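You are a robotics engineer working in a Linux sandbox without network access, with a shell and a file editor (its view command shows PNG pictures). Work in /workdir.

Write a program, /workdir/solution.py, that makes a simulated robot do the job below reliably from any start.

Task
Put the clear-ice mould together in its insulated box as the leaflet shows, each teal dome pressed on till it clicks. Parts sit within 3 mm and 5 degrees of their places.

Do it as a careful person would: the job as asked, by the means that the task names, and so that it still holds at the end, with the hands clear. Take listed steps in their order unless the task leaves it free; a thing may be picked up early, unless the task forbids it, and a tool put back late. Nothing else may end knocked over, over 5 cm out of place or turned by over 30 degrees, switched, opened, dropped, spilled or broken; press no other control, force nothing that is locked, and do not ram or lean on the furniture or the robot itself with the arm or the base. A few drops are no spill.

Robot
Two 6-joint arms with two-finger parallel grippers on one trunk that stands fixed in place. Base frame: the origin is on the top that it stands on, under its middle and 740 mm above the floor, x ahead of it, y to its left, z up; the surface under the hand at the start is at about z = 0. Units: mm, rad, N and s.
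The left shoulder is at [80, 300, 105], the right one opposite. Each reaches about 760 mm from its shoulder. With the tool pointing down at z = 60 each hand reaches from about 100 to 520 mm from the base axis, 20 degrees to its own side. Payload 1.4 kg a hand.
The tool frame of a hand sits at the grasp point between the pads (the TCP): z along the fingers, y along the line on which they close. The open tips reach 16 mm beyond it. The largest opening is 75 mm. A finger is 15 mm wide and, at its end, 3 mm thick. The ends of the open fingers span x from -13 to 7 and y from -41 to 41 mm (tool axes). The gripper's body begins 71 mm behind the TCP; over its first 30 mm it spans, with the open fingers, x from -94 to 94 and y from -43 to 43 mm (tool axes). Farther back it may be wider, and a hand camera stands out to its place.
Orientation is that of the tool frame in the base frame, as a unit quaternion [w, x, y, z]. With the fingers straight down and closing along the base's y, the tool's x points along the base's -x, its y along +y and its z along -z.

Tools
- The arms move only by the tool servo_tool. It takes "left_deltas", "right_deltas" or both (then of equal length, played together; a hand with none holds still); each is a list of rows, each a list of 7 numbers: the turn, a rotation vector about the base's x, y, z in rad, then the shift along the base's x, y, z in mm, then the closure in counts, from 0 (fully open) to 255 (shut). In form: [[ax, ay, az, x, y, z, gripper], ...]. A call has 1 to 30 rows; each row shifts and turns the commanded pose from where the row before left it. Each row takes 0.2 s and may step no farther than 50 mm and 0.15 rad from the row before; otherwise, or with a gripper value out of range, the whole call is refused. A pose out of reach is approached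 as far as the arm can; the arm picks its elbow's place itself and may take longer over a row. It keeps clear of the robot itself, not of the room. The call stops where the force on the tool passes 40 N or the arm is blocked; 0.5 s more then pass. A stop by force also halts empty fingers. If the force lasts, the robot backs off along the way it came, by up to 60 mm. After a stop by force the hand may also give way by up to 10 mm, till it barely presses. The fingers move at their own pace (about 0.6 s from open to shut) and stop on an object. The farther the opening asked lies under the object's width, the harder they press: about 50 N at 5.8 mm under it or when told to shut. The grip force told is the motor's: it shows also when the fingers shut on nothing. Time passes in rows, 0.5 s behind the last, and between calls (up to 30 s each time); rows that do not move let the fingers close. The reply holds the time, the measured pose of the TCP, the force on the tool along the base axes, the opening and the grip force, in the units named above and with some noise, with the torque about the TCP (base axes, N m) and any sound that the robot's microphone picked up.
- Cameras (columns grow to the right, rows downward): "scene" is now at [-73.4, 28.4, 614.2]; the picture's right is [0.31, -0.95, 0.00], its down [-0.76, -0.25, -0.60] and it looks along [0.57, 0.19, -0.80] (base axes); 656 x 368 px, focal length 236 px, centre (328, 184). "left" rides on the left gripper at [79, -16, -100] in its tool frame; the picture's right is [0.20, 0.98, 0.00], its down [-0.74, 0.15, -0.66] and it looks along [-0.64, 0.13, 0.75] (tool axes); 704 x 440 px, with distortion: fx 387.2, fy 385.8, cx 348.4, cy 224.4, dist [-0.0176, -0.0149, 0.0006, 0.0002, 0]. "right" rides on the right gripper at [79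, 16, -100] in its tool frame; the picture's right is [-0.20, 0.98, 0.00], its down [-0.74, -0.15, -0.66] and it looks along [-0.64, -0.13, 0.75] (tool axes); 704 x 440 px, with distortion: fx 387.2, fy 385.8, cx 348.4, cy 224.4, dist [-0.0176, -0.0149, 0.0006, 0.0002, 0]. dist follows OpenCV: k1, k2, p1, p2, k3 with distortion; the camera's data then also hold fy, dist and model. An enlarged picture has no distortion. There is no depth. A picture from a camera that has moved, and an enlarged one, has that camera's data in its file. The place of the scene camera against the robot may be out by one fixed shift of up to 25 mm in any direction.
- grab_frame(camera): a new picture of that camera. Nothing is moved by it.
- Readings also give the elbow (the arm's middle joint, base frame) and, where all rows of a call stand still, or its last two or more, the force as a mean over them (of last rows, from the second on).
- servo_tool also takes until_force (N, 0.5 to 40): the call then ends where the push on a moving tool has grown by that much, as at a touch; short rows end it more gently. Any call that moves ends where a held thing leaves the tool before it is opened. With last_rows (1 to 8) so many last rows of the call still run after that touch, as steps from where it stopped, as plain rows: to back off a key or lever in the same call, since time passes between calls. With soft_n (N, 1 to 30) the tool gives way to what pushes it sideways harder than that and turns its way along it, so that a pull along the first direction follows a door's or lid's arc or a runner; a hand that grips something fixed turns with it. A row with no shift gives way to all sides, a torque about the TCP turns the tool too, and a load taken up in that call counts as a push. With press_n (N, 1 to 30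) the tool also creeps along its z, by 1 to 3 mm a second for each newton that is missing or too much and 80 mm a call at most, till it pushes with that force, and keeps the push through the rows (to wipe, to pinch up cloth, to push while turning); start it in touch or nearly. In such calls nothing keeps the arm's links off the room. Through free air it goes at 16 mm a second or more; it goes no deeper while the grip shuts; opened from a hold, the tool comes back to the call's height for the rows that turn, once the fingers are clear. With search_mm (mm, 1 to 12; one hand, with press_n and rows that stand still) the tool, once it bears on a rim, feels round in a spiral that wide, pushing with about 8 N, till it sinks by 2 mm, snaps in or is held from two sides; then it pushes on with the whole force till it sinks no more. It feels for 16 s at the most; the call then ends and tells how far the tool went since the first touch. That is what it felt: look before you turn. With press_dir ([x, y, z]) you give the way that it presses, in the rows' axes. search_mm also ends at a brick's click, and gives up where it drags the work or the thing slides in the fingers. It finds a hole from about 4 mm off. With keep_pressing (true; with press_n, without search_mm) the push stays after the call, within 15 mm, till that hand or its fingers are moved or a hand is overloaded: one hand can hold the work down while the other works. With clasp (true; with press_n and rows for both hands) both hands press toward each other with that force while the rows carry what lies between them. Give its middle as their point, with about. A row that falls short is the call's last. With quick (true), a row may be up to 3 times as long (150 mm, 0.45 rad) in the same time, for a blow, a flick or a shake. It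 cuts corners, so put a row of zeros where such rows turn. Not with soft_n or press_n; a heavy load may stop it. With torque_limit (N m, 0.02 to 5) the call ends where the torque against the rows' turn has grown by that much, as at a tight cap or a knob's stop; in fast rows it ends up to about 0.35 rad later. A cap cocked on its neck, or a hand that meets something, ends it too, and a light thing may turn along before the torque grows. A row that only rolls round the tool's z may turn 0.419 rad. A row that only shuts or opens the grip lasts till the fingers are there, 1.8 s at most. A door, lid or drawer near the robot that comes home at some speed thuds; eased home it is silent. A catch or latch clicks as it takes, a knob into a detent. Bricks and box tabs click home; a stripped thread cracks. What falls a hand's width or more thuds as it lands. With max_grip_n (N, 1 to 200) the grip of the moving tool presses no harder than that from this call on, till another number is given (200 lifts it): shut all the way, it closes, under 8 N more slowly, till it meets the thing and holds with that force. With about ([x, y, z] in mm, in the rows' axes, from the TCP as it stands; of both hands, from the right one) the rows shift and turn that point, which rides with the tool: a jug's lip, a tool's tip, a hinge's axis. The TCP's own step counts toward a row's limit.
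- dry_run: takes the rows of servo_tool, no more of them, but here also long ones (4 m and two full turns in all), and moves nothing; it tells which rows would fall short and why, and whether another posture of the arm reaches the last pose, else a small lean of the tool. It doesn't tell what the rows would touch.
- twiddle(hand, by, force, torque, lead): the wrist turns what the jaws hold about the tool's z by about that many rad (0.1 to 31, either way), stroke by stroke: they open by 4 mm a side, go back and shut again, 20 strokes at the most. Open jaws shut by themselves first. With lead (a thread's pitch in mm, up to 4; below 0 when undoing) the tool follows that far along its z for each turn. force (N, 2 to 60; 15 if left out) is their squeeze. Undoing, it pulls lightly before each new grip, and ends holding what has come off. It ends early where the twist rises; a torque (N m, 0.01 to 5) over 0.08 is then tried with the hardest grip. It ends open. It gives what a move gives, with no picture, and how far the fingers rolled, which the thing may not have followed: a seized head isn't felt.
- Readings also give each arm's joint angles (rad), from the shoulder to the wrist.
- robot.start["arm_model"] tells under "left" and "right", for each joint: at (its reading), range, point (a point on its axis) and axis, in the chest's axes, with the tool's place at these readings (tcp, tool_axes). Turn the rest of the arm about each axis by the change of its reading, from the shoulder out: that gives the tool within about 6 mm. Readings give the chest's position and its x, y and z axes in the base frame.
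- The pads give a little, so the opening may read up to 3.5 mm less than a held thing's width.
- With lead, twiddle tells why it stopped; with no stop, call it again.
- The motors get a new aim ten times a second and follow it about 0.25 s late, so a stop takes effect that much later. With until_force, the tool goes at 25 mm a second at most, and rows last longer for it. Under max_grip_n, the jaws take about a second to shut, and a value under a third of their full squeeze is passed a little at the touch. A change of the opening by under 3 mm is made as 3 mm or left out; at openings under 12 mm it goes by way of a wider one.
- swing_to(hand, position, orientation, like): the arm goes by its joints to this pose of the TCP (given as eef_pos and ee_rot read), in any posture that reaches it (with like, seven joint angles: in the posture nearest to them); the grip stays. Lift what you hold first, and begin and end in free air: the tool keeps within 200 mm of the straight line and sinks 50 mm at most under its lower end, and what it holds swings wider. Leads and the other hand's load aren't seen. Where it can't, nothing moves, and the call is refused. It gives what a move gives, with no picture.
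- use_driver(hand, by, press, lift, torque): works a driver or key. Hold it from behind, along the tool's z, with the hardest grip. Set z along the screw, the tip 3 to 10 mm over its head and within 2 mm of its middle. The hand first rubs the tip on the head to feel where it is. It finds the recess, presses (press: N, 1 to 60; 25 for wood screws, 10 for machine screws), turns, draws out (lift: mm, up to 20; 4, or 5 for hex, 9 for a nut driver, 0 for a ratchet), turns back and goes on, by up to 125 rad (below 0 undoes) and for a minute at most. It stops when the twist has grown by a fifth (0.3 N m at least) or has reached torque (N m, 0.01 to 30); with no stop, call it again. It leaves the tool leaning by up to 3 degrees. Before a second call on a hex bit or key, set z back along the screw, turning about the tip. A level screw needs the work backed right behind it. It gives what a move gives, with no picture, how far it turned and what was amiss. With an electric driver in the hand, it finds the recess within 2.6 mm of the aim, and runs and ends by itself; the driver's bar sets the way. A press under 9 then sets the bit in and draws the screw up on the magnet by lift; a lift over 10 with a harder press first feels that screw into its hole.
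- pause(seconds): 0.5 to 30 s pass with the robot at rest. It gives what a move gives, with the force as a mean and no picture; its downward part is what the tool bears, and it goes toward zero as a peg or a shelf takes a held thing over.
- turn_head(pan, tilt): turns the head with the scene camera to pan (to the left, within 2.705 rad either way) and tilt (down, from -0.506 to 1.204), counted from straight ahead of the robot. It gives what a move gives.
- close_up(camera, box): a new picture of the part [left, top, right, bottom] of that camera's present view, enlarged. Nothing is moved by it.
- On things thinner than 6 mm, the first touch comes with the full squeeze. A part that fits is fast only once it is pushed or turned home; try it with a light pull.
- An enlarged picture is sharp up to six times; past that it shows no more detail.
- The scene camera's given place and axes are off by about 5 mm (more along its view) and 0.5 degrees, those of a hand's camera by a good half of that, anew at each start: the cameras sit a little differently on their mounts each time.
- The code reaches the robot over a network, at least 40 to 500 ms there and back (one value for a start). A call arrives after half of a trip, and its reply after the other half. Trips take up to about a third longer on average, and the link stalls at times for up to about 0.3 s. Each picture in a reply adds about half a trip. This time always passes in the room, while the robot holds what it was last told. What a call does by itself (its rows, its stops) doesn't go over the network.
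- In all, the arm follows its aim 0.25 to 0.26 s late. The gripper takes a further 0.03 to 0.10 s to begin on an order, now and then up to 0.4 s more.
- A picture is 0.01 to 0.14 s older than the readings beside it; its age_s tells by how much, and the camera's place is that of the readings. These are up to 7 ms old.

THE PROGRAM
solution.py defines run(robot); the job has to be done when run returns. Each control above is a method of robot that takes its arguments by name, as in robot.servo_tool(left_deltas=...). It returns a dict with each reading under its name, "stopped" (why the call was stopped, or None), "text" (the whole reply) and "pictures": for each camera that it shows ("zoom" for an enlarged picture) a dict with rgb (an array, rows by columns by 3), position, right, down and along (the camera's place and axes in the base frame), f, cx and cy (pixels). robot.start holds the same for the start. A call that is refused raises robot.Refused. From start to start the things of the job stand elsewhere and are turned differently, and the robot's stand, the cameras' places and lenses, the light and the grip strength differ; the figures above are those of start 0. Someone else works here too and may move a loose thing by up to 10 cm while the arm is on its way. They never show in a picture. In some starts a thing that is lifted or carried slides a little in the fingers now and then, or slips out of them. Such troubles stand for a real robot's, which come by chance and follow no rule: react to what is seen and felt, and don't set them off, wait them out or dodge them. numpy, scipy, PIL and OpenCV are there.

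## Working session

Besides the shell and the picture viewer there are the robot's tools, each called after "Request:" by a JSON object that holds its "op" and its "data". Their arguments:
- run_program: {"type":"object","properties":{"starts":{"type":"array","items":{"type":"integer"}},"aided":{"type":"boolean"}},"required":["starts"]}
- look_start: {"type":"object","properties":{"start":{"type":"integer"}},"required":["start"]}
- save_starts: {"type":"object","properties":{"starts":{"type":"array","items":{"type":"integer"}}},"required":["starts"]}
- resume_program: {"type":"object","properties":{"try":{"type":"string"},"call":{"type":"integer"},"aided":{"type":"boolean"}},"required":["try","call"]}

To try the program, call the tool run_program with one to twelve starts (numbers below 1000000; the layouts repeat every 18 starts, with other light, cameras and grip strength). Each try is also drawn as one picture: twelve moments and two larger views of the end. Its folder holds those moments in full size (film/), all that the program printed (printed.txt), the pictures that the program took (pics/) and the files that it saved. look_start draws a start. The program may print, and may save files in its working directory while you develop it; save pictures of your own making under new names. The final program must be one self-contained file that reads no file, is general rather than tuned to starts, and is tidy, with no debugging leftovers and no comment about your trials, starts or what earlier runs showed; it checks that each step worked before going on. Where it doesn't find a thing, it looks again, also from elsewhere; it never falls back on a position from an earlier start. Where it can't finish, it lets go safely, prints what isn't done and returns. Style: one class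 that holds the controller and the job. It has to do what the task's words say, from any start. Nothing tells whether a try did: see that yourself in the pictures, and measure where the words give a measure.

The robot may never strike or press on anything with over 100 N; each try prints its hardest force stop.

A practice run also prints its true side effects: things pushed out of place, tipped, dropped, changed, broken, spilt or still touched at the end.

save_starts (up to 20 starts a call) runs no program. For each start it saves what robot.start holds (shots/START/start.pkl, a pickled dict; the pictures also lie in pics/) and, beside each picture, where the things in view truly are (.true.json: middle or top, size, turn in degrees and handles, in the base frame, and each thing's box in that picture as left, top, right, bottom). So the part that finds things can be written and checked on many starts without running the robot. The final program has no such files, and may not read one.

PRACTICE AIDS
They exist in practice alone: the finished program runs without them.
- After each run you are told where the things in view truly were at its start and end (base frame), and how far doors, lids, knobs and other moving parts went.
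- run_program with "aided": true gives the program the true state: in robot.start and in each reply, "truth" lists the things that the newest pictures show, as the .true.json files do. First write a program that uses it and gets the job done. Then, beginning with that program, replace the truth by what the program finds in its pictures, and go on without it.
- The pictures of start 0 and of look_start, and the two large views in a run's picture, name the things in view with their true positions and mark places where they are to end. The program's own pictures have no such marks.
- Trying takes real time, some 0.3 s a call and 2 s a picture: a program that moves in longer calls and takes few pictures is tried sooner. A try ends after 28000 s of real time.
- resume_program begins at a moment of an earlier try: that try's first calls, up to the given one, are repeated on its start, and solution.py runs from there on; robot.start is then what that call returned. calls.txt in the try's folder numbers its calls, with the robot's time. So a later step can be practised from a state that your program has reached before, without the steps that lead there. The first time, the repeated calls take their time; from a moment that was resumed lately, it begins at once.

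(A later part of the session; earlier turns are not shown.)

```bash
cd /workdir; sed -n 1,380p src/e_job.py
```

```text
# ---------------------------------------------------------------- the controller and the job

# An arm's errors in the filter, and how large they may be.
OFFSET, PLAY, BACKLASH, SAG, BASE, TOOL, DRIFT, MOUNT = (slice(6 * i, 6 * i + 6) for i in range(8))
ARM_DOUBT = np.r_[[.02] * 6, [.0012] * 6, [.0015] * 6, 0, .005, .005, .02, .02, 0, [.01] * 3, [6] * 3, [.02] * 3, [3] * 3,
                  [.002] * 3, [.5] * 3, [.004] * 3, 1.7, 1.7, 3]
PICTURE_DOUBT = np.array([.0004, .0004, .0006, .08, .08, .2])
GRIP_DOUBT = np.array([.012, .03, .008, 1.2, .3, 1.2])
SLIDE_DOUBT = np.array([.004, .05, .003, 2, .1, 2])
DEAD_BAND = np.array([.0018, .0015, .002, .0018, .002, .0025])
LIFTS = [(0, 0), (.15, 0), (.3, 0), (.5, 0), (.75, 0), (0, .3), (.2, .25), (.4, .4), (0, .6), (.7, .5)]
PRESS = 32


def on_table(across, turn):
    return np.array([.002, .002, turn, across, across, .3])


class MouldBuilder:
    def __init__(self, robot):
        self.robot, self.bodies, self.arms, self.free_spots = robot, [], {}, []
        self.x, self.P = np.zeros(0), np.zeros((0, 0))
        self.scene = self.allot([.01] * 3 + [13] * 3)
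        self.box = None
        for hand in SIDE:
            limits = (np.array(robot.start['arm_model'][hand]['range'])[[0, 1, 3, 4, 5, 6]].T - JOINT_ZERO) * JOINT_SIGN[hand]
            self.arms[hand] = Record(errors=self.allot(ARM_DOUBT), low=limits.min(0), high=limits.max(0), q=None, command=None,
                                     aim=None, opening=75, gap=75, load=None, parked=False, anchored=False)
            self.arms[hand].low[2] = -1.22
            self.x[self.arms[hand].errors][BACKLASH] = -.002 * np.array([1, 0, 0, .5, 1, .7])
        self.read(robot.start)

    # ------------------------------------------------------------ the filter

    def allot(self, doubt):
        n = len(self.x)
        self.x, self.P = np.r_[self.x, np.zeros(len(doubt))], np.pad(self.P, (0, len(doubt)))
        self.P[n:, n:] = np.diag(np.square(doubt))
        return slice(n, len(self.x))

    def add_body(self, kind, T, doubt):
        self.bodies.append(Record(kind=kind, T=T, hand=None, seat=None, index=self.allot(doubt)))
        return self.bodies[-1]

    def loosen(self, body, doubt, frame=np.eye(4)):
        root = adjoint(frame) * doubt
        self.P[body.index, body.index] += root @ root.T

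    def reset(self, body, T, doubt, frame=np.eye(4)):
        body.T, self.P[body.index], self.P[:, body.index] = T, 0, 0
        self.loosen(body, doubt, frame)

    def read(self, reply):
        """Takes in the readings. What an arm's model does not explain is forgotten as the arm moves on."""
        for hand, arm in self.arms.items():
            q = (np.array(reply[hand + '_joint angles'])[[0, 1, 3, 4, 5, 6]] - JOINT_ZERO) * JOINT_SIGN[hand]
            T, points, axes = forward(hand, q)
            J = np.cross(axes, T[:3, 3] - points)
            q += np.linalg.solve(J @ J.T + 200 ** 2 * np.eye(6), J @ (reply[hand + '_eef_pos'] - T[:3, 3]))
            step = np.zeros(6) if arm.q is None else q - arm.q
            keep = np.ones(len(ARM_DOUBT))
            keep[PLAY] = np.exp(-np.maximum(np.abs(step) - .0008, 0) / .003)
            keep[DRIFT] = np.exp(-max(norm(step) - .003, 0) / .6)
            F, k = np.diag(keep), arm.errors
            F[PLAY, BACKLASH] = np.diag((1 - keep[PLAY]) * np.sign(step))
            self.x[k], self.P[k] = F @ self.x[k], F @ self.P[k]
            self.P[:, k] = self.P[:, k] @ F.T
            self.P[k, k] += np.diag((1 - keep ** 2) * ARM_DOUBT ** 2)
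            arm.q, arm.gap, arm.force = q, reply[hand + '_finger_gap'], np.array(reply[hand + '_contact_force'])

    def tool_model(self, hand, q):
        """Where the tool truly is at these readings."""
        e = self.x[self.arms[hand].errors]
        T = forward(hand, q + e[OFFSET] + e[PLAY] + e[SAG] * gravity_load(*forward(hand, q)))[0]
        return shift(shoulder(hand)) @ twist(e[BASE]) @ shift(-shoulder(hand)) @ T @ twist(e[TOOL] + e[DRIFT])

    def postures(self, hand, T):
        """The readings at which the tool truly has these poses."""
        aim = T
        for _ in range(4):
            aim = T @ inv(self.tool_model(hand, inverse(hand, aim))) @ aim
        return inverse(hand, aim)

    def tool(self, hand):
        return self.tool_model(hand, self.arms[hand].q)

    def where(self, body):
        return self.tool(body.hand) @ body.T if body.hand else body.T

    def tool_slopes(self, hand):
        """The tool's twist for a change in each of the filter's numbers."""
        arm, J = self.arms[hand], np.zeros((6, len(self.x)))
        T, points, axes = forward(hand, arm.q)
        own = J[:, arm.errors]
        own[:, OFFSET] = own[:, PLAY] = np.r_[axes.T, np.cross(points, axes).T]
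        own[:, SAG] = own[:, OFFSET] * gravity_load(T, points, axes)
        own[:, BASE] = adjoint(shift(shoulder(hand)))
        own[:, TOOL] = own[:, DRIFT] = adjoint(self.tool(hand))
        return J

    def camera(self, pic):
        """The camera's true pose, and its twist for a change in each of the filter's numbers."""
        if pic.camera == 'scene':
            e, J = self.x[self.scene], np.zeros((6, len(self.x)))
            T = shift(e[3:]) @ pic.told @ pose(rot(e[:3]))
            J[:, self.scene] = np.c_[adjoint(T)[:, :3], np.eye(6)[:, 3:]]
            return T, J
        k, J = self.arms[pic.camera].errors, self.tool_slopes(pic.camera)
        T = self.tool(pic.camera) @ camera_mount(pic.camera) @ twist(self.x[k][MOUNT])
        J[:, k][:, MOUNT] = adjoint(T)
        return T, J

    def cover(self, pic, body):
        """The solids that may hide a body, in the base frame."""
        solids = [s for other in self.bodies if other is not body and other.T is not None
                  and norm(self.where(other)[:3, 3] - self.where(body)[:3, 3]) < 300
                  for s in moved(self.where(other), other.kind.form.solids)]
        for hand, arm in self.arms.items():
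            solids += moved(self.tool(hand), gripper_solids(arm.gap))
            if hand != pic.camera:
                solids += moved(self.tool(hand), [block((30, 110), (-40, 40), (-135, -88)), block((-85, 0), (-40, 40), (-200, -100))])
                centres = link_spheres(forward(hand, arm.q)[1])
                solids += [hull(np.concatenate([c + corners(*[(-32, 32)] * 3) for c in centres[[i, j]]])) for i, j in ((0, 3), (3, 7), (7, 8))]
        if body.kind.foot and not body.hand and body.seat is None:
            solids += moved(body.T, [block((-130, 130), (-90, 90), (-6, 14.5))])
        return solids

    def track(self, pic, body, least=.52):
        """Fits a body to a picture, and takes the result in if enough of its outline is there. Returns the fit or None."""
        camera, J = self.camera(pic)
        T = self.where(body)
        H = adjoint(inv(T)) @ ((self.tool_slopes(body.hand) if body.hand else 0) - J)
        if body.index:
            H[:, body.index] += np.eye(6)
        noise = adjoint(inv(T) @ pose(camera[:3, :3], T[:3, 3])) * PICTURE_DOUBT
        cover = moved(inv(camera), self.cover(pic, body)) if body.index else []
        fit = fit_outline(pic, body.kind.form, inv(camera) @ T, H @ self.P @ H.T + noise @ noise.T, cover)
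        if fit is None or fit.share < least or fit.hits < 16 or fit.u @ fit.u > 30:
            return None
        gain = self.P @ H.T @ inv(fit.root).T
        self.x += gain @ fit.u
        self.P -= gain @ (np.eye(6) - fit.covariance) @ gain.T
        for other in self.bodies:
            if other.T is not None:
                other.T = other.T @ twist(self.x[other.index])
            self.x[other.index] = 0
        return fit

    # ------------------------------------------------------------ looking

    def shoot(self, camera):
        return picture(camera, self.robot.grab_frame(camera=camera)['pictures'][camera])

    def enlarge(self, pic, *bodies, margin=15):
        """A new picture of the part of a camera's view that holds these bodies."""
        points = np.concatenate([apply(inv(self.camera(pic)[0]) @ self.where(b), extent(b.kind, margin)) for b in bodies])
        uv = np.clip(project(pic, points), 0, pic.size)
        half = pic.size / 2 * np.clip((np.ptp(uv, axis=0) / pic.size).max(), 1 / 6, 1)
        middle = np.clip((uv.min(0) + uv.max(0)) / 2, half, pic.size - half)
        reply = self.robot.close_up(camera=pic.camera, box=[int(v) for v in np.r_[middle - half, middle + half]])
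        return picture(pic.camera, reply['pictures']['zoom'])

    def look(self, camera, *bodies):
        """Tracks the bodies in one new picture, and tells which of them were seen."""
        pic = self.enlarge(self.overview, *bodies) if camera == 'scene' else self.shoot(camera)
        return [self.track(pic, body) is not None for body in bodies]

    def calibrate_camera(self, pic):
        self.track(pic, Record(kind=Record(form=finger_shape(75)), T=np.eye(4), hand=pic.camera, index=None), least=.4)

    def loose(self, kind):
        return [b for b in self.bodies if b.kind is kind and b.seat is None and b.T is not None and not b.hand]

    def missing(self, kind):
        return kind.count - sum(b.kind is kind and b.T is not None for b in self.bodies)

    def guesses(self, pic, kind):
        if kind is not LONG:
            return blobs(pic, self.camera(pic)[0], kind, 7)
        return [short.T @ shift((x, y, 0)) for short in self.loose(SHORT)[:1] for y in (36.2, -36.2, 72.4, -72.4)
                for x in [66 * np.sign(np.mean([(inv(short.T) @ b.T)[0, 3] for b in self.loose(SHORT)]))]]

    def search(self, pic, kind):
        """Looks in a picture for the things of a kind that are not known yet."""
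        for T in self.guesses(pic, kind):
            if not self.missing(kind):
                break
            others = [b for b in self.bodies if b.T is not None and not b.hand and (b.kind is kind or b.kind is BOX)]
            if any(outside(apply(inv(b.T), T[:3, 3]), *b.kind.footprint) < (22 if b.kind is SHORT else 8) for b in others):
                continue
            doubt = on_table(*kind.sought)
            body = next((b for b in self.bodies if b.kind is kind and b.T is None), None) or self.add_body(kind, None, doubt)
            self.reset(body, T, doubt)
            if self.track(self.enlarge(pic, body, margin=25), body, least=.62) is None:
                body.T = None

    def find(self, kind):
        """Looks for all things of a kind: from the head, from the head with the arms elsewhere, then with the hands."""
        for pan in (1.05, .3, 1.7):
            if self.missing(kind):
                for hand in SIDE:
                    self.park(hand, pan)
                self.overview = self.shoot('scene')
                self.search(self.overview, kind)
        for x, y, _ in corners((220, 480), (-300, 0, 300, 550), (0,)):
            hand = 'left' if y >= 0 else 'right'
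            if self.missing(kind) and self.box and self.view(hand, (x, y, 0), 380):
                self.search(self.shoot(hand), kind)

    def view(self, hand, point, distance, roll=0.):
        """Brings a hand's camera to look at a point."""
        mount, arm = camera_mount(hand), self.arms[hand]
        R = tool_turn(np.arange(0, 2 * np.pi, .2)[:, None], np.radians(np.arange(-30, 30, 6))).reshape(-1, 3, 3)
        q = self.postures(hand, pose(R, point - R @ apply(mount, distance * unit((0, -.25, 1)))))
        cost = self.strain(hand, q) + 3 * self.crowding(hand, q, self.obstacles(), 75, 30) + (q[:, 5] - roll) ** 2 / 2
        if not np.isfinite(cost).any() or np.nanmin(cost) > 6:
            return False
        self.travel(hand, q[np.nanargmin(cost)], 75)
        return True

    # ------------------------------------------------------------ room to move

    def obstacles(self, without=(), more=()):
        """Upright blocks as rows of x, y, yaw, half length, half width, radius and top."""
        rows = [(0, 0, 0, 0, 0, 45, 700)] + [(*shoulder(hand)[:2], 0, 0, 0, 50, 130) for hand in SIDE]
        if self.box:
            rows.append((self.box.T[0, 3] + 220, self.box.T[1, 3], 0, 110, 150, 0, 300))       # the leaflet behind the box
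        placed = [(b.kind, b.T) for b in self.bodies if b.T is not None and not b.hand and all(b is not w for w in without)]
        for kind, T in placed + list(more):
            rows += [(*apply(T, (x, y, 0))[:2], heading(T), a, b, r, T[2, 3] + top) for x, y, a, b, r, top in kind.bulk]
        return np.array(rows)

    def crowding(self, hand, q, obstacles, gap, wary=0., load=None):
        """How near these postures come to anything: 1 at a touch, and falling off with the clearance."""
        spheres = hand_spheres(hand, gap)
        if load:
            points = apply(load.T, extent(load.kind, 0))
            spheres = np.r_[spheres, np.c_[points, np.tile((2, 4), (len(points), 1))]]
        links = link_spheres(forward(hand, q)[1])
        centres = np.concatenate([apply(self.tool_model(hand, q), spheres[:, :3]), links[:, 4:]], 1)
        radius, soft = np.r_[spheres[:, 3:], np.tile((42, 15), (5, 1))].T
        clear = centres[..., 2].copy()
        for x, y, yaw, a, b, r, top in obstacles:
            aside, above = outside((centres[..., :2] - (x, y)) @ spin(Z, yaw)[:2, :2], a, b, r), centres[..., 2] - top
            clear = np.minimum(clear, np.hypot(np.maximum(aside, 0), np.maximum(above, 0)) + np.minimum(np.maximum(aside, above), 0))
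        other = next(h for h in SIDE if h != hand)
        arm = np.r_[link_spheres(forward(other, self.arms[other].q)[1]), apply(self.tool(other), [(0, 0, -30), (50, 0, -100), (-44, 0, -90)])]
        for centre in arm:
            clear = np.minimum(clear, norm(centres - centre) - 70)
        for i in range(3):
            clear[:, :-5] = np.minimum(clear[:, :-5], norm(centres[:, :-5] - links[:, i, None]) - 35)
        return np.exp(np.minimum((radius - clear) / (soft + wary), 20)).max(1)

    def strain(self, hand, q):
        arm = self.arms[hand]
        margin = np.minimum(q - arm.low - np.eye(6)[2] * .2, arm.high - q)
        cost = np.exp(-margin / .12).sum(-1) * 3 + .3 * q[..., 4] ** 4 + .04 * q[..., 5] ** 2
        return np.where((margin > .045).all(-1) & (np.abs(q[..., 4]) < 1.25), cost, np.inf)

    def rate(self, hand, kind, T, obstacles, placing):
        """The cost of each turn of a part at T and each hold on it, at the part and on the way to it."""
        holds = (kind.turns[:, None] @ kind.grips).reshape(-1, 4, 4)
        tools = T @ kind.route[-1][0] @ holds if placing and kind is CUP else T @ holds
        ready = shift(kind.route[0][1] * Z) @ T @ kind.route[0][0] @ holds
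        stops = [tools, ready, backed(ready, 20)] if placing else [tools] + [backed(tools, back, kind.foot) for back in (35, 70)]
        cost = np.zeros(len(tools))
        for stop in stops:
            i = np.flatnonzero(np.isfinite(cost))
            q = self.postures(hand, stop[i])
            strain = self.strain(hand, q)
            if kind is DOME and placing and stop is tools:
                strain = np.maximum(strain, self.strain(hand, q + yielding(hand, q, -12 * Z))) + np.maximum(PRESS - hardest_press(hand, q), 0) / 4
            fine = np.isfinite(strain)
            crowding = self.crowding(hand, q[fine], obstacles, kind.release if placing else kind.opening)
            strain[fine] += np.where(crowding < 1, 3 * crowding, np.inf)
            cost[i] = np.maximum(cost[i], strain)
        tilt = np.arccos(-tools[:, 2, 2])
        return (cost + tilt ** 2 / 2 + 2 * np.maximum(tilt - .55, 0)).reshape(len(kind.turns), -1) + (norm(apply(kind.grips, [PAD])[:, 0, :1]) / 90) ** 2

    # ------------------------------------------------------------ moving

    def send(self, hand, path, force=0 * Z, **options):
        """Leads the joints through a path. A moving joint's aim runs ahead of it by its friction, and further if it
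        has stalled; the others are relieved. With a force, the aims lie beyond by as much as the joints yield to it."""
        arm, rows = self.arms[hand], []
        last, lead, aim = arm.q, arm.aim - arm.q - DROOP, arm.q + DROOP
        for q in [*path, path[-1]]:
            way = np.sign(q - last) * (np.abs(q - last) > DEAD_BAND)
            friction = FRICTION + LOAD_FRICTION * np.abs(gravity_load(*forward(hand, q)))
            lead = np.where(way, way * (friction + .8 * np.clip(lead * way - friction, 0, .8 * friction)), lead)
            aim, last = np.where(way, q + DROOP + lead, aim), np.where(way, q, last)
            T = forward(hand, np.clip(aim + yielding(hand, q, force), arm.low + .012, arm.high - .012))[0]
            row = np.r_[rotvec(T @ inv(arm.command)), T[:3, 3] - arm.command[:3, 3]]
            n = int(max(norm(row[:3]) / .145, norm(row[3:]) / 48)) + 1
            rows += [[*map(float, row / n), int(round(255 * (1 - arm.opening / 75)))]] * n
            arm.command, arm.aim, arm.parked = T, aim, False
        for i in range(0, len(rows), 30):
            reply = self.robot.servo_tool(**{hand + '_deltas': rows[i:i + 30]}, **options)
            self.read(reply)
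            if reply['stopped'] or 'out of reach' in reply['text']:
                arm.command, arm.aim, arm.anchored = forward(hand, arm.q)[0], arm.q, False
                break
        if arm.load and arm.gap < max(arm.load.kind.width - 6, 1.5):
            raise InterruptedError(f'the {arm.load.kind.name} has slipped out')
        return reply

    def glide(self, hand, goal, step=15., **options):
        """Moves the tool along a straight line."""
        start = self.tool(hand)
        turn, way = rotvec(goal @ inv(start)), goal[:3, 3] - start[:3, 3]
        n = int(max(norm(way) / step, norm(turn) / step * 200)) + 1
        s = np.arange(1, n + 1)[:, None] / n
        return self.send(hand, self.postures(hand, pose(rot(s * turn) @ start[:3, :3], start[:3, 3] + s * way)), **options)

    def travel(self, hand, goal, opening=None):
        """Moves the arm by its joints, raised on the way by as much as gives it room."""
        arm = self.arms[hand]
        self.anchor(hand)
        s = np.linspace(0, 1, 61)[:, None]
        along, up = smooth((s - .12) / .76), smooth(np.minimum(s, 1 - s) / .3)
        obstacles, best = self.obstacles(), (np.inf, None)
        for lift in LIFTS:
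            path = np.clip(arm.q + along * (goal - arm.q) - up * np.r_[0, lift, 0, 0, 0], arm.low + .02, arm.high - .02)
            T = forward(hand, path)[0]
            pace = np.max([norm(np.diff(T[:, :3, 3], axis=0)) / 38, norm(np.diff(path, axis=0)) / .15,
                           norm(np.diff(T[:, :3, :3], axis=0).reshape(-1, 9)) / .17], 0) + 1e-6
            crowding = self.crowding(hand, path[1:], obstacles, max(arm.gap, opening or 0), 20, arm.load)
            cost = pace @ (1 + 40 * crowding ** 2) + 1000 * np.maximum(crowding - .9, 0).sum() + 10 * np.maximum(110 - wrist_reach(hand, path), 0).sum()
            if cost < best[0]:
                best = cost, path, np.r_[0, pace.cumsum()]
        _, path, pace = best
        n = int(pace[-1]) + 4
        speed = np.minimum(np.minimum(np.arange(1, n + 1) / 2.5, np.arange(n, 0, -1) ** 1.5 / 8), 1)
        at = speed.cumsum() / speed.sum() * pace[-1]
        arm.opening = opening or arm.opening
        return self.send(hand, np.stack([np.interp(at, pace, joint) for joint in path.T], 1))

    def park(self, hand, pan=1.05):
        if self.arms[hand].parked != pan:
            self.travel(hand, np.array([SIDE[hand] * pan, -.35, .25, -.25, 0, 0]))
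            self.arms[hand].parked = pan

    def anchor(self, hand):
        """Makes the robot's command known, by giving it outright."""
        arm = self.arms[hand]
        if not arm.anchored:
            arm.aim, arm.anchored = raised(hand, arm.q, 15), True
            T = arm.command = forward(hand, arm.aim)[0]
            self.read(self.robot.swing_to(hand=hand, position=T[:3, 3].tolist(),
                                          orientation=np.roll(Rotation.from_matrix(T[:3, :3]).as_quat(), 1).tolist()))

    def line_up(self, hand, goal, points, slack, tries=6):
        """Brings points that ride on the tool to where they are at the goal. The fine work is done by the wrist, and by
        the shoulder for the height, as the big joints move in jerks. Tells whether the points were there already."""
        arm = self.arms[hand]
        for n in range(tries):
            at = apply(self.tool(hand), points)
            miss = apply(goal, points) - at
            rise = miss[:, 2].mean() * (abs(miss[:, 2].mean()) > 2.2)
            if norm(miss[:, :2]).max() < slack and not rise:
                return n == 0
            if norm(miss[:, :2].mean(0)) > 4.5 and n < 2:
                self.glide(hand, goal, 4)
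                continue
            _, pivots, axes = forward(hand, arm.q)
            J = np.cross(axes[3:], at[:, None] - pivots[3:])[..., :2].transpose(0, 2, 1).reshape(-1, 3)
            wrist = np.linalg.solve(J.T @ J + 15 ** 2 * np.eye(3), J.T @ miss[:, :2].ravel())
            self.send(hand, [raised(hand, arm.q, .8 * rise) + np.r_[0, 0, 0, .9 * wrist]])
        return False

    def grip(self, hand, opening, **options):
        self.arms[hand].opening = opening
        self.send(hand, [self.arms[hand].q] * (6 if opening == 0 else 3), **options)

    # ------------------------------------------------------------ handling a part

    def pick(self, hand, part, hold):
        """Takes hold of a part and lifts it. Tells whether it is in the hand."""
```

```bash
cd /workdir; sed -n 381,800p src/e_job.py
```

```text
        kind, arm = part.kind, self.arms[hand]
        for other in SIDE:
            if other != hand:
                self.park(other)
        self.travel(hand, self.postures(hand, backed(part.T @ hold, 70, kind.foot)), kind.opening)
        for back in (28, 0):
            self.loosen(part, on_table(3, 0 if kind.round else .015))
            if not self.look(hand, part)[0]:
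                part.T = None
                return False
            if back == 0:
                self.line_up(hand, backed(part.T @ hold, 28, kind.foot), [PAD], 2.5)
            self.glide(hand, backed(part.T @ hold, back, kind.foot), 8)
        self.line_up(hand, part.T @ hold, [PAD] if kind.round else [PAD - 30 * X, PAD + 30 * X], .8, 4)
        slip = inv(self.tool(hand) @ shift(PAD)) @ part.T @ hold @ shift(PAD)
        self.grip(hand, 0, max_grip_n=kind.squeeze)
        if not kind.width - 3.8 < arm.gap < kind.width + 2:
            self.grip(hand, kind.opening)
            self.glide(hand, backed(self.tool(hand), 70, kind.foot))
            part.T = None
            return False
        self.free_spots += [apply(part.T, (x, 0, 0)) for x in kind.holes]
        start = self.tool(hand)
        T = shift(PAD) @ pose(spin(Y, rotvec(slip)[1]), slip[:3, 3] * (1, 0, 1)) @ shift(-PAD) @ inv(hold)
        part.hand, arm.load = hand, part
        self.reset(part, T, GRIP_DOUBT, inv(T) @ shift(PAD))
        self.glide(hand, backed(start, 18, kind.foot), 6)
        self.glide(hand, backed(start, 70, kind.foot))
        return True

    def seat_pose(self, seat):
        """A seat's pose. Round parts stand upright in theirs."""
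        T = seat.on.T @ seat.T
        return T if seat.on is self.box else pose(self.box.T[:3, :3], T[:3, 3])

    def marks(self, seat):
        """What a seat is sighted by: the box and the parts that carry the seat."""
        if seat.on is self.box:
            return [self.box] + [b for b in self.bodies if b.kind is LONG and b.seat and b.seat is not seat]
        return self.marks(seat.on.seat)[:1] + self.marks(seat.on.seat)[1:] * (seat.on.kind is not DECK) + [seat.on]

    def put(self, hand, part, seat, turn):
        """Brings the held part over its seat, lines it up by sight and lowers it. Tells whether it went home."""
        kind, (gate, drop) = part.kind, part.kind.route[0]

        def aim(T, height=0):
            return self.tool_model(hand, raised(hand, self.postures(hand, self.seat_pose(seat) @ T @ turn @ inv(part.T)), height))

        self.travel(hand, self.postures(hand, backed(aim(gate, drop), 20)))
        for attempt in range(3):
            self.loosen(part, SLIDE_DOUBT, inv(part.T) @ shift(PAD))
            for n in range(4):
                if not kind.round and n < 2:
                    self.look('scene', self.box, part)
                self.look(hand, *self.marks(seat), part)
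                if self.line_up(hand, aim(gate, drop), self.keys(part), kind.slack) and n:
                    break
            if self.lower(hand, part, aim) and (kind is not DOME or self.press(hand)):
                return True
            self.glide(hand, aim(gate, drop + 8), 8)
            self.anchor(hand)
        return False

    def keys(self, part):
        """The ends of a held part's foot, in the tool's frame."""
        return apply(part.T, np.outer((-1, 1), X) * part.kind.footprint[0])

    def lower(self, hand, part, aim):
        """Follows a part's route. It is sunk by the shoulder joint alone, which moves it straight down."""
        arm = self.arms[hand]
        for n, (T, drop) in enumerate(part.kind.route):
            if n:
                self.glide(hand, aim(T, drop), 3)
            if n and drop:
                self.line_up(hand, aim(T, drop), self.keys(part), part.kind.slack, 4)
            for force in (0, 0, 0, 4, 8, None):
                above = self.where(part)[2, 3] - (aim(T) @ part.T)[2, 3]
                if above < (3.5 if force else 1.5) or force is None:
                    break
                self.send(hand, raised(hand, arm.q, -np.linspace(0, above + 1, int(above / 3) + 2)[1:]), -force * Z)
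            if above > 4:
                return False
        return True

    def press(self, hand):
        """Presses a dome on till it is heard to snap."""
        arm, snapped = self.arms[hand], False
        start, most = arm.q, min(PRESS, hardest_press(hand, arm.q))
        for force in np.linspace(6, most, 8):
            reply = self.send(hand, [raised(hand, start, -8)], -force * Z)
            snapped = 'snap' in reply['text'] or 'click' in reply['text']
            if snapped or reply['stopped']:
                break
        self.send(hand, [arm.q], -4 * Z)
        return snapped

    def let_go(self, hand):
        arm = self.arms[hand]
        part, arm.load = arm.load, None
        T, part.hand = self.where(part), None
        self.grip(hand, part.kind.release)
        self.reset(part, T, np.r_[.03, .03, .01, 2, 2, 2.5])
        start = self.tool(hand)
        self.glide(hand, backed(start, 24, part.kind.foot), 8)
        self.glide(hand, backed(start, 70, part.kind.foot))

    def seated(self, hand, part, seat, turn):
        """Tells by sight whether a part sits in its seat."""
        part.seat = seat
        seen = [self.look(camera, *self.marks(seat), part)[-1] for camera in (hand, 'scene')]
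        if not any(seen):
            self.park(hand)
            seen.append(self.look('scene', *self.marks(seat), part)[-1])
        off = inv(self.seat_pose(seat) @ turn) @ part.T
        fits = any(seen) and norm(off[:3, 3]) < 2.3 and lean(off) < np.radians(1.2 if part.kind is DECK else 4)
        if not fits:
            part.seat = None
        return fits

    # ------------------------------------------------------------ the job

    def plan(self, kind, seats):
        """Chooses the next part, seat, hand and hold: the hardest seat first, and with it the part that leaves the best for the rest."""
        parts = self.loose(kind)
        take = {hand: [self.rate(hand, kind, p.T, self.obstacles([p]), False) for p in parts] for hand in SIDE}
        put = {hand: [self.rate(hand, kind, self.seat_pose(s), self.obstacles(), True) for s in seats] for hand in SIDE}
        full = [min(self.rate(hand, kind, self.seat_pose(s), self.obstacles(more=[(kind, self.seat_pose(o)) for o in seats if o is not s]), True).min()
                    for hand in SIDE) for s in seats]
        j = int(np.argmax(np.minimum(full, 50) + 1e-3 * np.array([min(put[h][k].min() for h in SIDE) for k in range(len(seats))])))
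        both = np.array([[[a.min(0) + b.min(0) for b in put[hand]] for a in take[hand]] for hand in SIDE])
        pairs = np.minimum(both.min((0, 3)), 12)
        reach = [min(take[hand][i].min() for hand in SIDE) for i in range(len(parts))]
        order = min(permutations(range(len(parts))),
                    key=lambda o: sum(pairs[i, k] for k, i in enumerate(o[:len(seats)])) + 100 * np.isinf(reach[o[min(j, len(o) - 1)]]))
        i = order[min(j, len(order) - 1)]
        h, g = np.unravel_index(both[:, i, j].argmin(), both[:, i, j].shape)
        hand = list(SIDE)[h]
        return Record(part=parts[i], seat=seats[j], hand=hand, cost=both[h, i, j, g], grip=g,
                      hold=kind.turns[take[hand][i][:, g].argmin()] @ kind.grips[g],
                      turn=kind.turns[put[hand][j][:, g].argmin()] @ inv(kind.turns[take[hand][i][:, g].argmin()]))

    def install(self, kind, seats):
        for _ in range(3 * len(seats) + 3):
            seats = [s for s in seats if not any(b.seat and b.seat.on is s.on and np.allclose(b.seat.T, s.T) for b in self.bodies)]
            if not seats:
                return
            self.find(kind)
            if not self.loose(kind):
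                raise RuntimeError(f'no {kind.name} found')
            plan = self.plan(kind, seats)
            if not np.isfinite(plan.cost):
                raise RuntimeError(f'no way for a {kind.name}')
            try:
                if self.pick(plan.hand, plan.part, plan.hold):
                    home = self.put(plan.hand, plan.part, plan.seat, plan.turn)
                    self.let_go(plan.hand)
                    if not self.seated(plan.hand, plan.part, plan.seat, plan.turn) and not home:
                        raise RuntimeError(f'a {kind.name} did not go in')
            except InterruptedError:
                plan.part.T = plan.part.hand = self.arms[plan.hand].load = None
        raise RuntimeError(f'a {kind.name} could not be placed')

    def survey(self):
        for hand in SIDE:
            self.calibrate_camera(picture(hand, self.robot.start['pictures'][hand]))
        self.find(BOX)
        if self.missing(BOX):
            raise RuntimeError('no box found')
        self.box = self.loose(BOX)[0]
        for hand in ('right', 'left'):
            for roll in (-.7, .7):
                if self.view(hand, apply(self.box.T, (0, 0, 60)), 330, roll):
                    pic = self.shoot(hand)
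                    self.calibrate_camera(pic)
                    self.track(pic, self.box)
            self.park(hand)
        for kind in (SHORT, LONG, DECK, CUP, DOME, VENT):
            self.find(kind)

    def run(self):
        try:
            self.survey()
            for kind, carrier, places in STEPS:
                self.install(kind, [Record(on=b, T=T) for b in self.bodies if b.kind is carrier and b.T is not None for T in places])
        except (RuntimeError, self.robot.Refused) as error:
            print('Not finished:', error)
        for hand in SIDE:
            self.park(hand)


def run(robot):
    MouldBuilder(robot).run()
```

```bash
cd /workdir; ls dev; cat dev/mk.py; cat dev/tail.py 2>/dev/null | head -150
```

```text
bundle.py
c1.py
c2.py
d1.py
dbg.py
ed.py
ex1.py
ex2.py
ex3.py
ex4.py
ex_base.py
f1.py
f2.py
f3.py
g1.py
g2.pkl
g2.py
g3.pkl
g3.py
g4.pkl
g4.py
g5.py
g6.py
g7.py
geo.py
k1.py
k2.py
k3.py
k4.py
kin.py
lib.py
m1.py
m2.py
m3.py
m4.py
mk.py
mont.py
ov.py
p1.py
p2.py
seg.sh
shapes.py
sum.sh
t1.py
tail.py
x_dry.py
x_fric.py
z1.py
"""mk.py [stop=kind] [resume=path] [final]"""
import sys,glob,zlib,base64
o=dict(a.split('=') if '=' in a else (a,1) for a in sys.argv[1:])
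s=''.join(open(f).read() for f in sorted(glob.glob('/workdir/src/[a-z]_*.py')))
if 'final' not in o:
    res=base64.b64encode(zlib.compress(open(o['resume'],'rb').read())).decode() if 'resume' in o else ''
    s+='\nSTOP=%r\nRESUME=%r\n'%(o.get('stop',''),res)+open('/workdir/dev/tail.py').read()
    if 'extra' in o: s+=open(o['extra']).read()
compile(s,'solution.py','exec'); open('/workdir/solution.py','w').write(s)


# ======== dev harness
import pickle, time, traceback, copy, os, zlib, base64
np.set_printoptions(precision=1, suppress=True, linewidth=200)
_fit = fit_outline
LAST = {}
def fit_outline(*a):
    LAST['fit'] = f = _fit(*a); LAST['args'] = a
    return f
class Proxy:
    def __init__(s, robot, job):
        s.r, s.job, s.n, s.start, s.Refused, s.t, s.truth = robot, job, 0, robot.start, robot.Refused, 0, {}
    def __getattr__(s, name):
        def call(**kw):
            r = getattr(s.r, name)(**kw); s.n += 1; s.t = r.get('time_s', s.t); s.last = r
            extra = [l for l in r['text'].split('\n') if l and not l.startswith(('time_s', 'left_', 'right_', 'chest', 'head pan', 'stops so far', 'left joints', 'right joints'))]
            if name in ('servo_tool', 'swing_to') and (extra or r['stopped']): s.job.note('  !!', name, r['stopped'], ' / '.join(extra)[:300])
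            if 'truth' in r and name in ('grab_frame', 'close_up'): s.truth = r['truth']
            return r
        return call
def brief(T):
    return '(%.1f %.1f %.1f|%.1f %.1f %.1f)' % (*T[:3, 3], *np.degrees(Rotation.from_matrix(T[:3, :3]).as_euler('xyz')))
class Dev(MouldBuilder):
    def __init__(s, robot):
        s.f = open('log.txt', 'w'); s.moves = []; s.k = 0; s.t0 = time.time(); s.drawn = None
        p = Proxy(robot, s)
        if RESUME:
            s.robot = p; st = pickle.loads(zlib.decompress(base64.b64decode(RESUME))); s.restore(st); s.read(robot.start)
        else: super().__init__(p)
    def note(s, *a):
        print('[%d %.0f]' % (s.robot.n, s.robot.t), *a, file=s.f, flush=True)
    def state(s):
        st = copy.deepcopy({k: v for k, v in s.__dict__.items() if k not in ('f', 'moves', 'k', 't0', 'robot', 'drawn', 'overview')}, {id(k): k.name for k in (BOX, *[x[0] for x in STEPS])})
        if hasattr(s, 'overview'): st['overview'] = Record(**{**s.overview.__dict__, 'rgb': None, 'planes': {}})
        return st
    def restore(s, st):
        kinds = {k.name: k for k in (BOX, *[x[0] for x in STEPS])}
        for b in st['bodies']: b.kind = kinds[b.kind]
        s.__dict__.update(st)
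    def send(s, hand, path, force=0 * Z, **o):
        a = s.arms[hand]; q0 = a.q.copy(); r = super().send(hand, path, force, **o)
        cq = inverse(hand, a.command); e = forward(hand, a.q)[0][:3, 3] - forward(hand, path[-1])[0][:3, 3]
        s.moves.append(dict(n=s.robot.n, hand=hand, q0=q0, path=np.array(path), q=a.q.copy(), cmd=cq, force=force if force.any() else None, F=a.force))
        s.note('    move', hand[0], len(path), brief(s.where(a.load)) if a.load else 'z %.1f' % s.tool(hand)[2, 3], 'e', e, 'eq', np.round((a.q - path[-1]) * 1e3).astype(int), 'F', np.round(a.force).astype(int), 'gap', a.gap, '' if not force.any() else 'push %.0f' % norm(force))
        return r
    def flush(s):
        if s.drawn: cv2.imwrite('o%03d.jpg' % s.drawn[2], s.drawn[1][..., ::-1], [1, 90])
    def track(s, pic, body, *a, **k):
        if not s.drawn or s.drawn[0] is not pic:
            s.flush(); s.k += 1; s.drawn = (pic, pic.rgb.copy(), s.k)
            cv2.imwrite('p%03d.png' % s.k, pic.rgb[..., ::-1])
        if body.index:
            pickle.dump((s.state(), Record(**{**pic.__dict__, 'rgb': None, 'planes': {}}), [b is body for b in s.bodies].index(True)), open('s%03d_%d.pkl' % (s.k, body.index.start), 'wb'))
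        r = super().track(pic, body, *a, **k); f = LAST['fit']
        if f:
            for p, h in zip(f.trace.uv, f.trace.hit): cv2.circle(s.drawn[1], tuple(np.round(p).astype(int).tolist()), 1, ((0, 255, 0) if r else (255, 255, 0)) if h else (255, 0, 0), 1)
        name = getattr(body.kind, 'name', 'fingers')
        s.note('  o%03d' % s.k, pic.camera, name, 'held' if body.hand else '', 'OK' if r else 'FAIL', f and 'share %.2f hits %d u2 %.1f d %s %s' % (f.share, f.hits, f.u @ f.u, np.degrees(f.root @ f.u)[:3], (f.root @ f.u)[3:]), brief(s.where(body)) if r and body.index else '')
        return r
    def plan(s, kind, seats):
        pickle.dump(s.state(), open('state_%d.pkl' % s.robot.n, 'wb'))
        if kind.name == STOP: raise RuntimeError('dev stop')
        p = super().plan(kind, seats)
        s.note('PLAN', kind.name, p.hand, 'tilt %.0f' % np.degrees(TILTS[p.grip % len(TILTS)]), 'grip', p.grip // len(TILTS), 'cost %.1f' % p.cost, brief(p.part.T), '->', brief(s.seat_pose(p.seat)))
        return p
    def seated(s, hand, part, seat, turn):
        r = super().seated(hand, part, seat, turn); s.note('SEATED', r, brief(inv(s.seat_pose(seat) @ turn) @ part.T) if part.T is not None else '')
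        return r
def _wrap(name):
    def f(s, *a, **k):
        r = getattr(super(Dev, s), name)(*a, **k); s.note(name.upper(), r)
        return r
    setattr(Dev, name, f)
for _n in ('pick', 'put', 'lower', 'press', 'survey', 'let_go'):
    if hasattr(MouldBuilder, _n): _wrap(_n)
def run(robot):
    j = Dev(robot)
    if RESUME: j.survey = lambda: None
    try: j.run()
    except Exception:
        j.note(traceback.format_exc()); print(traceback.format_exc()[-200:])
    j.flush(); pickle.dump(j.moves, open('moves.pkl', 'wb'))
    print('calls', j.robot.n, 'robot s', j.robot.t, 'real s', round(time.time() - j.t0))
```

```bash
cd /workdir; ls runs shots start0 start0/pics; cat dev/ed.py dev/lib.py dev/p1.py dev/sum.sh dev/seg.sh dev/ov.py; nproc; free -g
```

```text
runs:
002_start0
003_start9
004_start5
004_start9
005_start9
006_start9
007_start9
008_start9
009_start5
009_start9
010_start0
010_start9
011_start0
011_start12
011_start3
011_start9
012_start12

shots:
0
1
10
11
12
13
14
15
16
17
2
3
4
5
6
7
8
9

start0:
pics

start0/pics:
000_left.json
000_left.png
000_right.json
000_right.png
000_scene.json
000_scene.png
A,B,C,D,J,T=['/workdir/'+f for f in('src/a_kin.py','src/b_shapes.py','src/c_vision.py','src/d_parts.py','src/e_job.py','dev/tail.py')]
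def sub(f,a,b,n=1):
    s=open(f).read(); assert s.count(a)>=1,(f,a); open(f,'w').write(s.replace(a,b) if n==0 else s.replace(a,b,n))
def cut(f,a,b,new):
    s=open(f).read(); i=s.index(a); j=s.index(b,i) if b else len(s); open(f,'w').write(s[:i]+new+s[j:])
import sys,pickle,time,inspect,json,glob,os
for _f in sorted(glob.glob('/workdir/src/[a-z]_*.py')): exec(compile(open(_f).read(),_f,'exec'),globals())
from mont import montage
np.set_printoptions(precision=2,suppress=True,linewidth=180)
def draw(pic,traces,scale=1):
    im=cv2.resize(pic.rgb,None,fx=scale,fy=scale,interpolation=cv2.INTER_CUBIC)
    for t in traces:
        for p,h in zip(t.uv,getattr(t,'hit',np.zeros(len(t.uv),bool))):
            cv2.circle(im,tuple(np.round((p+.5)*scale-.5).astype(int).tolist()),1,(0,255,0) if h else (255,0,0),-1 if scale>1 else 1)
    return im
def defaults(fn): return {k:float(v.default) for k,v in inspect.signature(fn).parameters.items() if v.default is not inspect._empty}
def bundle(obs,poses,build,par,free,iters=(5,4,3,2.5,2.5),pri=(.03,10)):
    """obs: (pic,key,cover) ; poses[key]: world in camera; build(par)->[(shape,T)]"""
    keys=sorted(poses); n=len(free)
    for reach in iters:
        base=build(par); pert=[build({**par,k:par[k]+1e-3}) for k in free]
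        H=np.diag(np.r_[np.full(n,.25),np.tile([pri[0]**-2]*3+[pri[1]**-2]*3,len(keys))]); g=np.zeros(len(H)); out=[]
        for pic,key,cover in obs:
            W=poses[key]; trs=[]
            for j,(sh,T) in enumerate(base):
                t=trace(pic,sh,W@T,list(cover)+[e for jj,(s2,T2) in enumerate(base) if jj!=j for e in moved(W@T2,s2.solids)])
                if not len(t.uv): continue
                gain=max(1,np.sqrt(pic.f[0]/400)); find_edges(pic,t,reach*gain); trs.append(t)
                e,w,Jc=misfit(pic,t,W@T,.25*reach*gain*(reach>3)); Jc=Jc@adjoint(inv(W@T)); Js=np.zeros((len(e),n))
                for a,b in enumerate(pert):
                    s2,T2=b[j]; P2=outline(s2,inv(W@T)[:3,3]).points
                    if len(P2)==len(sh.edges)+2*len(sh.lathe): Js[:,a]=((project(pic,apply(W@T2,P2[t.index]))-t.uv)*t.normal).sum(1)/1e-3
                ix=np.r_[np.arange(n),n+6*keys.index(key)+np.arange(6)]; Jm=np.c_[Js,Jc]
                H[np.ix_(ix,ix)]+=Jm.T@(w[:,None]*Jm); g[ix]+=Jm.T@(w*e)
            out.append(trs)
        d=-np.linalg.solve(H,g)
        for a,k in enumerate(free): par[k]+=d[a]
        for a,k in enumerate(keys): poses[k]=twist(d[n+6*a:n+6*a+6])@poses[k]
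    sd=np.sqrt(np.diag(np.linalg.inv(H)))
    print(' '.join(f'{k}={par[k]:.2f}({sd[a]:.2f})' for a,k in enumerate(free)),'hit',np.array([np.concatenate([t.hit for t in o]).mean() for o in out if o]))
    return out
from lib import *
N={'long baffle':LONG,'short baffle':SHORT,'mould deck':DECK,'lower ball mould':CUP,'upper ball mould':DOME,'overflow vent':VENT}
def layout(k):
    th={}
    for c in('scene','left','right'):
        for t in json.load(open(f'/workdir/shots/{k}/pics/000_{c}.true.json'))['things']: th[(t['name'],tuple(t['centre']))]=t
    return list(th.values())
def setup(k):
    s=pickle.load(open(f'/workdir/shots/{k}/start.pkl','rb')); j=MouldBuilder(Record(start=s)); box=(400,400)
    for t in layout(k):
        if t['name']=='button plate': box=np.add(t['centre'][:2],(20,415))
        if t['name'] in N: kd=N[t['name']]; j.add_body(kd,pose(spin(Z,0 if kd.round else np.radians(t['yaw'])),(*t['centre'][:2],kd.foot)),np.ones(6))
    if k==12: box=(410,400)
    j.box=j.add_body(BOX,pose(spin(Z,np.pi/2),(*box,0)),np.ones(6))
    for h in SIDE: j.arms[h].q=np.array([SIDE[h]*1.05,-.35,.25,-.25,0,0])
    return j
if __name__=='__main__':
  for k in map(int,sys.argv[1:]):
    j=setup(k); out=[]; t0=time.time()
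    if k==0: print(j.tool('left'))
    for kd,carrier,places in STEPS:
        seats=[Record(on=b,T=T) for b in j.bodies if b.kind is carrier for T in places]; o=[]
        while seats:
            p=j.plan(kd,seats); seats=[s for s in seats if s is not p.seat]
            o.append('%s%+d%s:%.1f'%(p.hand[0],np.degrees(TILTS[p.grip%len(TILTS)]).round(),'abcd'[p.grip//len(TILTS)],p.cost) if np.isfinite(p.cost) else 'X(%d,%d>%d)'%(*p.part.T[:2,3],j.seat_pose(p.seat)[1,3]))
            p.part.seat=p.seat; p.part.T=j.seat_pose(p.seat)
        out.append(' '.join(o))
    print(k,j.box.T[:2,3].astype(int),' | '.join(out),round(time.time()-t0))
#!/bin/bash
# compact per-part summary of a run
for d in /workdir/runs/$1*; do echo "== $(basename $d)"; python3 - $d <<'P'
import sys,re
out=[];cur=''
for l in open(sys.argv[1]+'/log.txt'):
    m=re.match(r'\[(\d+) (\d+)\] +(.*)',l)
    if not m:
        if 'Error' in l: cur+=' '+l.strip()
        continue
    n,t,s=m.groups()
    if s.startswith('PLAN'):
        out.append(cur); g=re.match(r'PLAN (.*) (left|right) tilt (\S+)',s); cur='%s %s %s%s:'%(n,g[1][:5].strip(),g[2][0],g[3])
    elif s.startswith('PICK F'): cur+=' nopick'
    elif s.startswith('LOWER F'): cur+=' LOWER-F@'+n
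    elif s.startswith('PRESS F'): cur+=' PRESS-F@'+n
    elif s.startswith('SEATED'): cur+=' '+s[7:].replace('True ','').replace('-0.0','0').replace('0.0','0')
    elif s.startswith('!!'): snd=re.search(r'heard: ([^/]*)',s); cur+=' !'+(snd[1].strip() if snd else '')+(s[14:75] if not s.startswith('!! servo_tool None heard') else ''); want=bool(snd)
    elif s.startswith('move') and 'push' in s and cur.endswith('snap'): cur+='@'+s.split('push ')[1]
    elif s.startswith('NOTE'): cur+=' '+s[5:]
out.append(cur+' end@%s %ss'%(n,t)); print('\n'.join(out[1:]))
P
done
#!/bin/bash
awk -F'[][ ]' -v a=$2 -v b=$3 '$2>=a && $2<=b' /workdir/runs/$1*/log.txt | sed 's/-0\.0/0/g; s/ \+/ /g; s/\[ /[/g' | cut -c1-${4:-150}
import sys,glob,cv2,os
from mont import montage
d=glob.glob('/workdir/runs/%s*'%sys.argv[1])[0]; idx=sys.argv[2].split(',')
ims=[cv2.imread(d+('/p%03d.png'%int(i[1:]) if i[0]=='p' else '/o%03d.jpg'%int(i)))[...,::-1] for i in idx]
if os.path.exists('/workdir/pics/m.png'): os.remove('/workdir/pics/m.png')
montage(ims,'/workdir/pics/m.png',int(sys.argv[3]) if len(sys.argv)>3 else 2,float(sys.argv[4]) if len(sys.argv)>4 else 1,idx)
2
               total        used        free      shared  buff/cache   available
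Mem:               3           0           3           0           0           3
Swap:              0           0           0
```

View /workdir/start0/pics/000_scene.png

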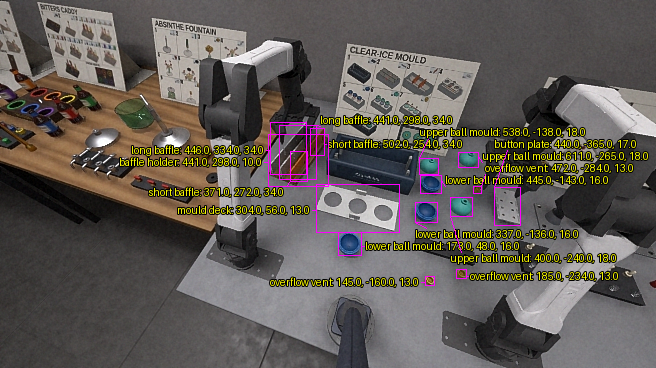

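```bash
cd /workdir; cat dev/x_dry.py; python3 - <<'E'
import pickle,collections,re
d=pickle.load(open('runs/012_start12/dry.pkl','rb'))
print(len(d))
c=collections.Counter((m,re.sub(r'[\d.]+','#',r if isinstance(r,str) else str(r))[:160]) for h,q,m,r in d)
for k,v in c.most_common(): print(v,k)
E
```

```text
def run(robot):
    j = Dev(robot); L = []; rng = np.random.default_rng(robot.start['left_joint angles'][0].__hash__() % 1000)
    for h in SIDE: j.park(h)
    t0 = time.time()
    while len(L) < 330:
        h = 'left' if len(L) % 2 else 'right'; a = j.arms[h]
        mode = rng.integers(3)
        c, r = [(shoulder(h)[:2], rng.uniform(70, 210)), ((0, 0), rng.uniform(60, 190)), (-shoulder(h)[:2] * (-1, 1), rng.uniform(70, 200))][mode]
        az = rng.uniform(-1.7, 1.7)
        T = pose(tool_turn(rng.uniform(0, 6.28), rng.uniform(-.5, .8)), (c[0] + r * np.cos(az), c[1] + r * np.sin(az), rng.uniform(25, 100)))
        q = inverse(h, T)
        if not np.isfinite(j.strain(h, q)) or wrist_reach(h, q) < 40: continue
        hi = raised(h, q, 0) + [0, -.15, -.25, 0, 0, 0]
        if mode == 0: hi = inverse(h, shift(np.r_[unit(T[:2, 3] - c) * 120, 40]) @ T)
        if mode == 1: hi = inverse(h, shift([150, 0, 40]) @ T)
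        if mode == 2: hi = inverse(h, shift([60, 130 * SIDE[h], 40]) @ T)
        if not np.isfinite(j.strain(h, hi)): continue
        mid = np.array([SIDE[h] * -.3, .3, -.1, -.4, 0, 0])
        rows, last = [], a.command
        for p in (mid, (mid + hi) / 2, hi, (hi + q) / 2, q):
            P = forward(h, p)[0]; rows.append([*map(float, np.r_[rotvec(P @ inv(last)), P[:3, 3] - last[:3, 3]]), 0]); last = P
        try: rep = robot.dry_run(**{h + '_deltas': rows})
        except robot.Refused as e: rep = {'text': 'REFUSED ' + str(e)}
        L.append((h, q, mode, {k: v for k, v in rep.items() if k != 'pictures'}))
    pickle.dump(L, open('dry.pkl', 'wb')); print(time.time() - t0)
330
90 (np.int64(0), "{'stopped': None, 'text': 'every row is in reach', 'every row is in reach': ''}")
81 (np.int64(1), "{'stopped': None, 'text': 'every row is in reach', 'every row is in reach': ''}")
35 (np.int64(0), '{\'stopped\': None, \'text\': "left hand would fall short: row # (row #: the arm would meet the robot\'s body; short by # mm and # rad; no clear posture reaches the ')
32 (np.int64(0), '{\'stopped\': None, \'text\': "right hand would fall short: row # (row #: the arm would meet the robot\'s body; short by # mm and # rad; no clear posture reaches the')
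17 (np.int64(1), '{\'stopped\': None, \'text\': "right hand would fall short: row # (row #: the arm would meet the robot\'s body; short by # mm and # rad; no clear posture reaches the')
17 (np.int64(1), '{\'stopped\': None, \'text\': "left hand would fall short: row # (row #: the arm would meet the robot\'s body; short by # mm and # rad; no clear posture reaches the ')
12 (np.int64(2), "{'stopped': None, 'text': 'every row is in reach', 'every row is in reach': ''}")
8 (np.int64(0), '{\'stopped\': None, \'text\': "left hand would fall short: row #, # (row #: the arm would meet the robot\'s body; short by # mm and # rad; no clear posture reaches t')
7 (np.int64(2), "{'stopped': None, 'text': 'left hand would fall short: row # (row #: the arm would meet the other arm; short by # mm and # rad; no clear posture reaches the las")
5 (np.int64(2), "{'stopped': None, 'text': 'right hand would fall short: row # (row #: the arm would meet the other arm; short by # mm and # rad; no clear posture reaches the la")
4 (np.int64(0), '{\'stopped\': None, \'text\': "right hand would fall short: row #, # (row #: the arm would meet the robot\'s body; short by # mm and # rad; no clear posture reaches ')
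3 (np.int64(2), '{\'stopped\': None, \'text\': "left hand would fall short: row # (row #: the arm would meet the robot\'s body; short by # mm and # rad; no clear posture reaches the ')
3 (np.int64(2), '{\'stopped\': None, \'text\': "right hand would fall short: row # (row #: the arm would meet the robot\'s body; short by # mm and # rad; no clear posture reaches the')
3 (np.int64(0), '{\'stopped\': None, \'text\': "right hand would fall short: row #, #, # (row #: the arm would meet the robot\'s body; short by # mm and # rad; another posture of the')
2 (np.int64(1), "{'stopped': None, 'text': 'right hand would fall short: row #, # (row #: the arm would meet the other arm; short by # mm and # rad; no clear posture reaches the")
2 (np.int64(0), '{\'stopped\': None, \'text\': "left hand would fall short: row #, #, # (row #: the arm would meet the robot\'s body; short by # mm and # rad; no clear posture reache')
2 (np.int64(1), '{\'stopped\': None, \'text\': "left hand would fall short: row #, # (row #: the arm would meet the robot\'s body; short by # mm and # rad; no clear posture reaches t')
1 (np.int64(1), '{\'stopped\': None, \'text\': "left hand would fall short: row # (row #: the arm would meet the robot\'s body; short by # mm and # rad; another posture of the arm re')
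1 (np.int64(2), '{\'stopped\': None, \'text\': "right hand would fall short: row #, #, # (row #: the arm would meet the robot\'s body; short by # mm and # rad; no clear posture reach')
1 (np.int64(0), '{\'stopped\': None, \'text\': "right hand would fall short: row #, #, # (row #: the arm would meet the robot\'s body; short by # mm and # rad; no clear posture reach')
1 (np.int64(1), '{\'stopped\': None, \'text\': "right hand would fall short: row #, # (row #: the arm would meet the robot\'s body; short by # mm and # rad; another posture of the ar')
1 (np.int64(1), '{\'stopped\': None, \'text\': "right hand would fall short: row # (row #: the arm would meet the robot\'s body; short by # mm and # rad; another posture of the arm r')
1 (np.int64(2), "{'stopped': None, 'text': 'right hand would fall short: row #, # (row #: the arm would meet the other arm; short by # mm and # rad; no clear posture reaches the")
1 (np.int64(1), '{\'stopped\': None, \'text\': "right hand would fall short: row #, # (row #: the arm would meet the robot\'s body; short by # mm and # rad; no clear posture reaches ')
```

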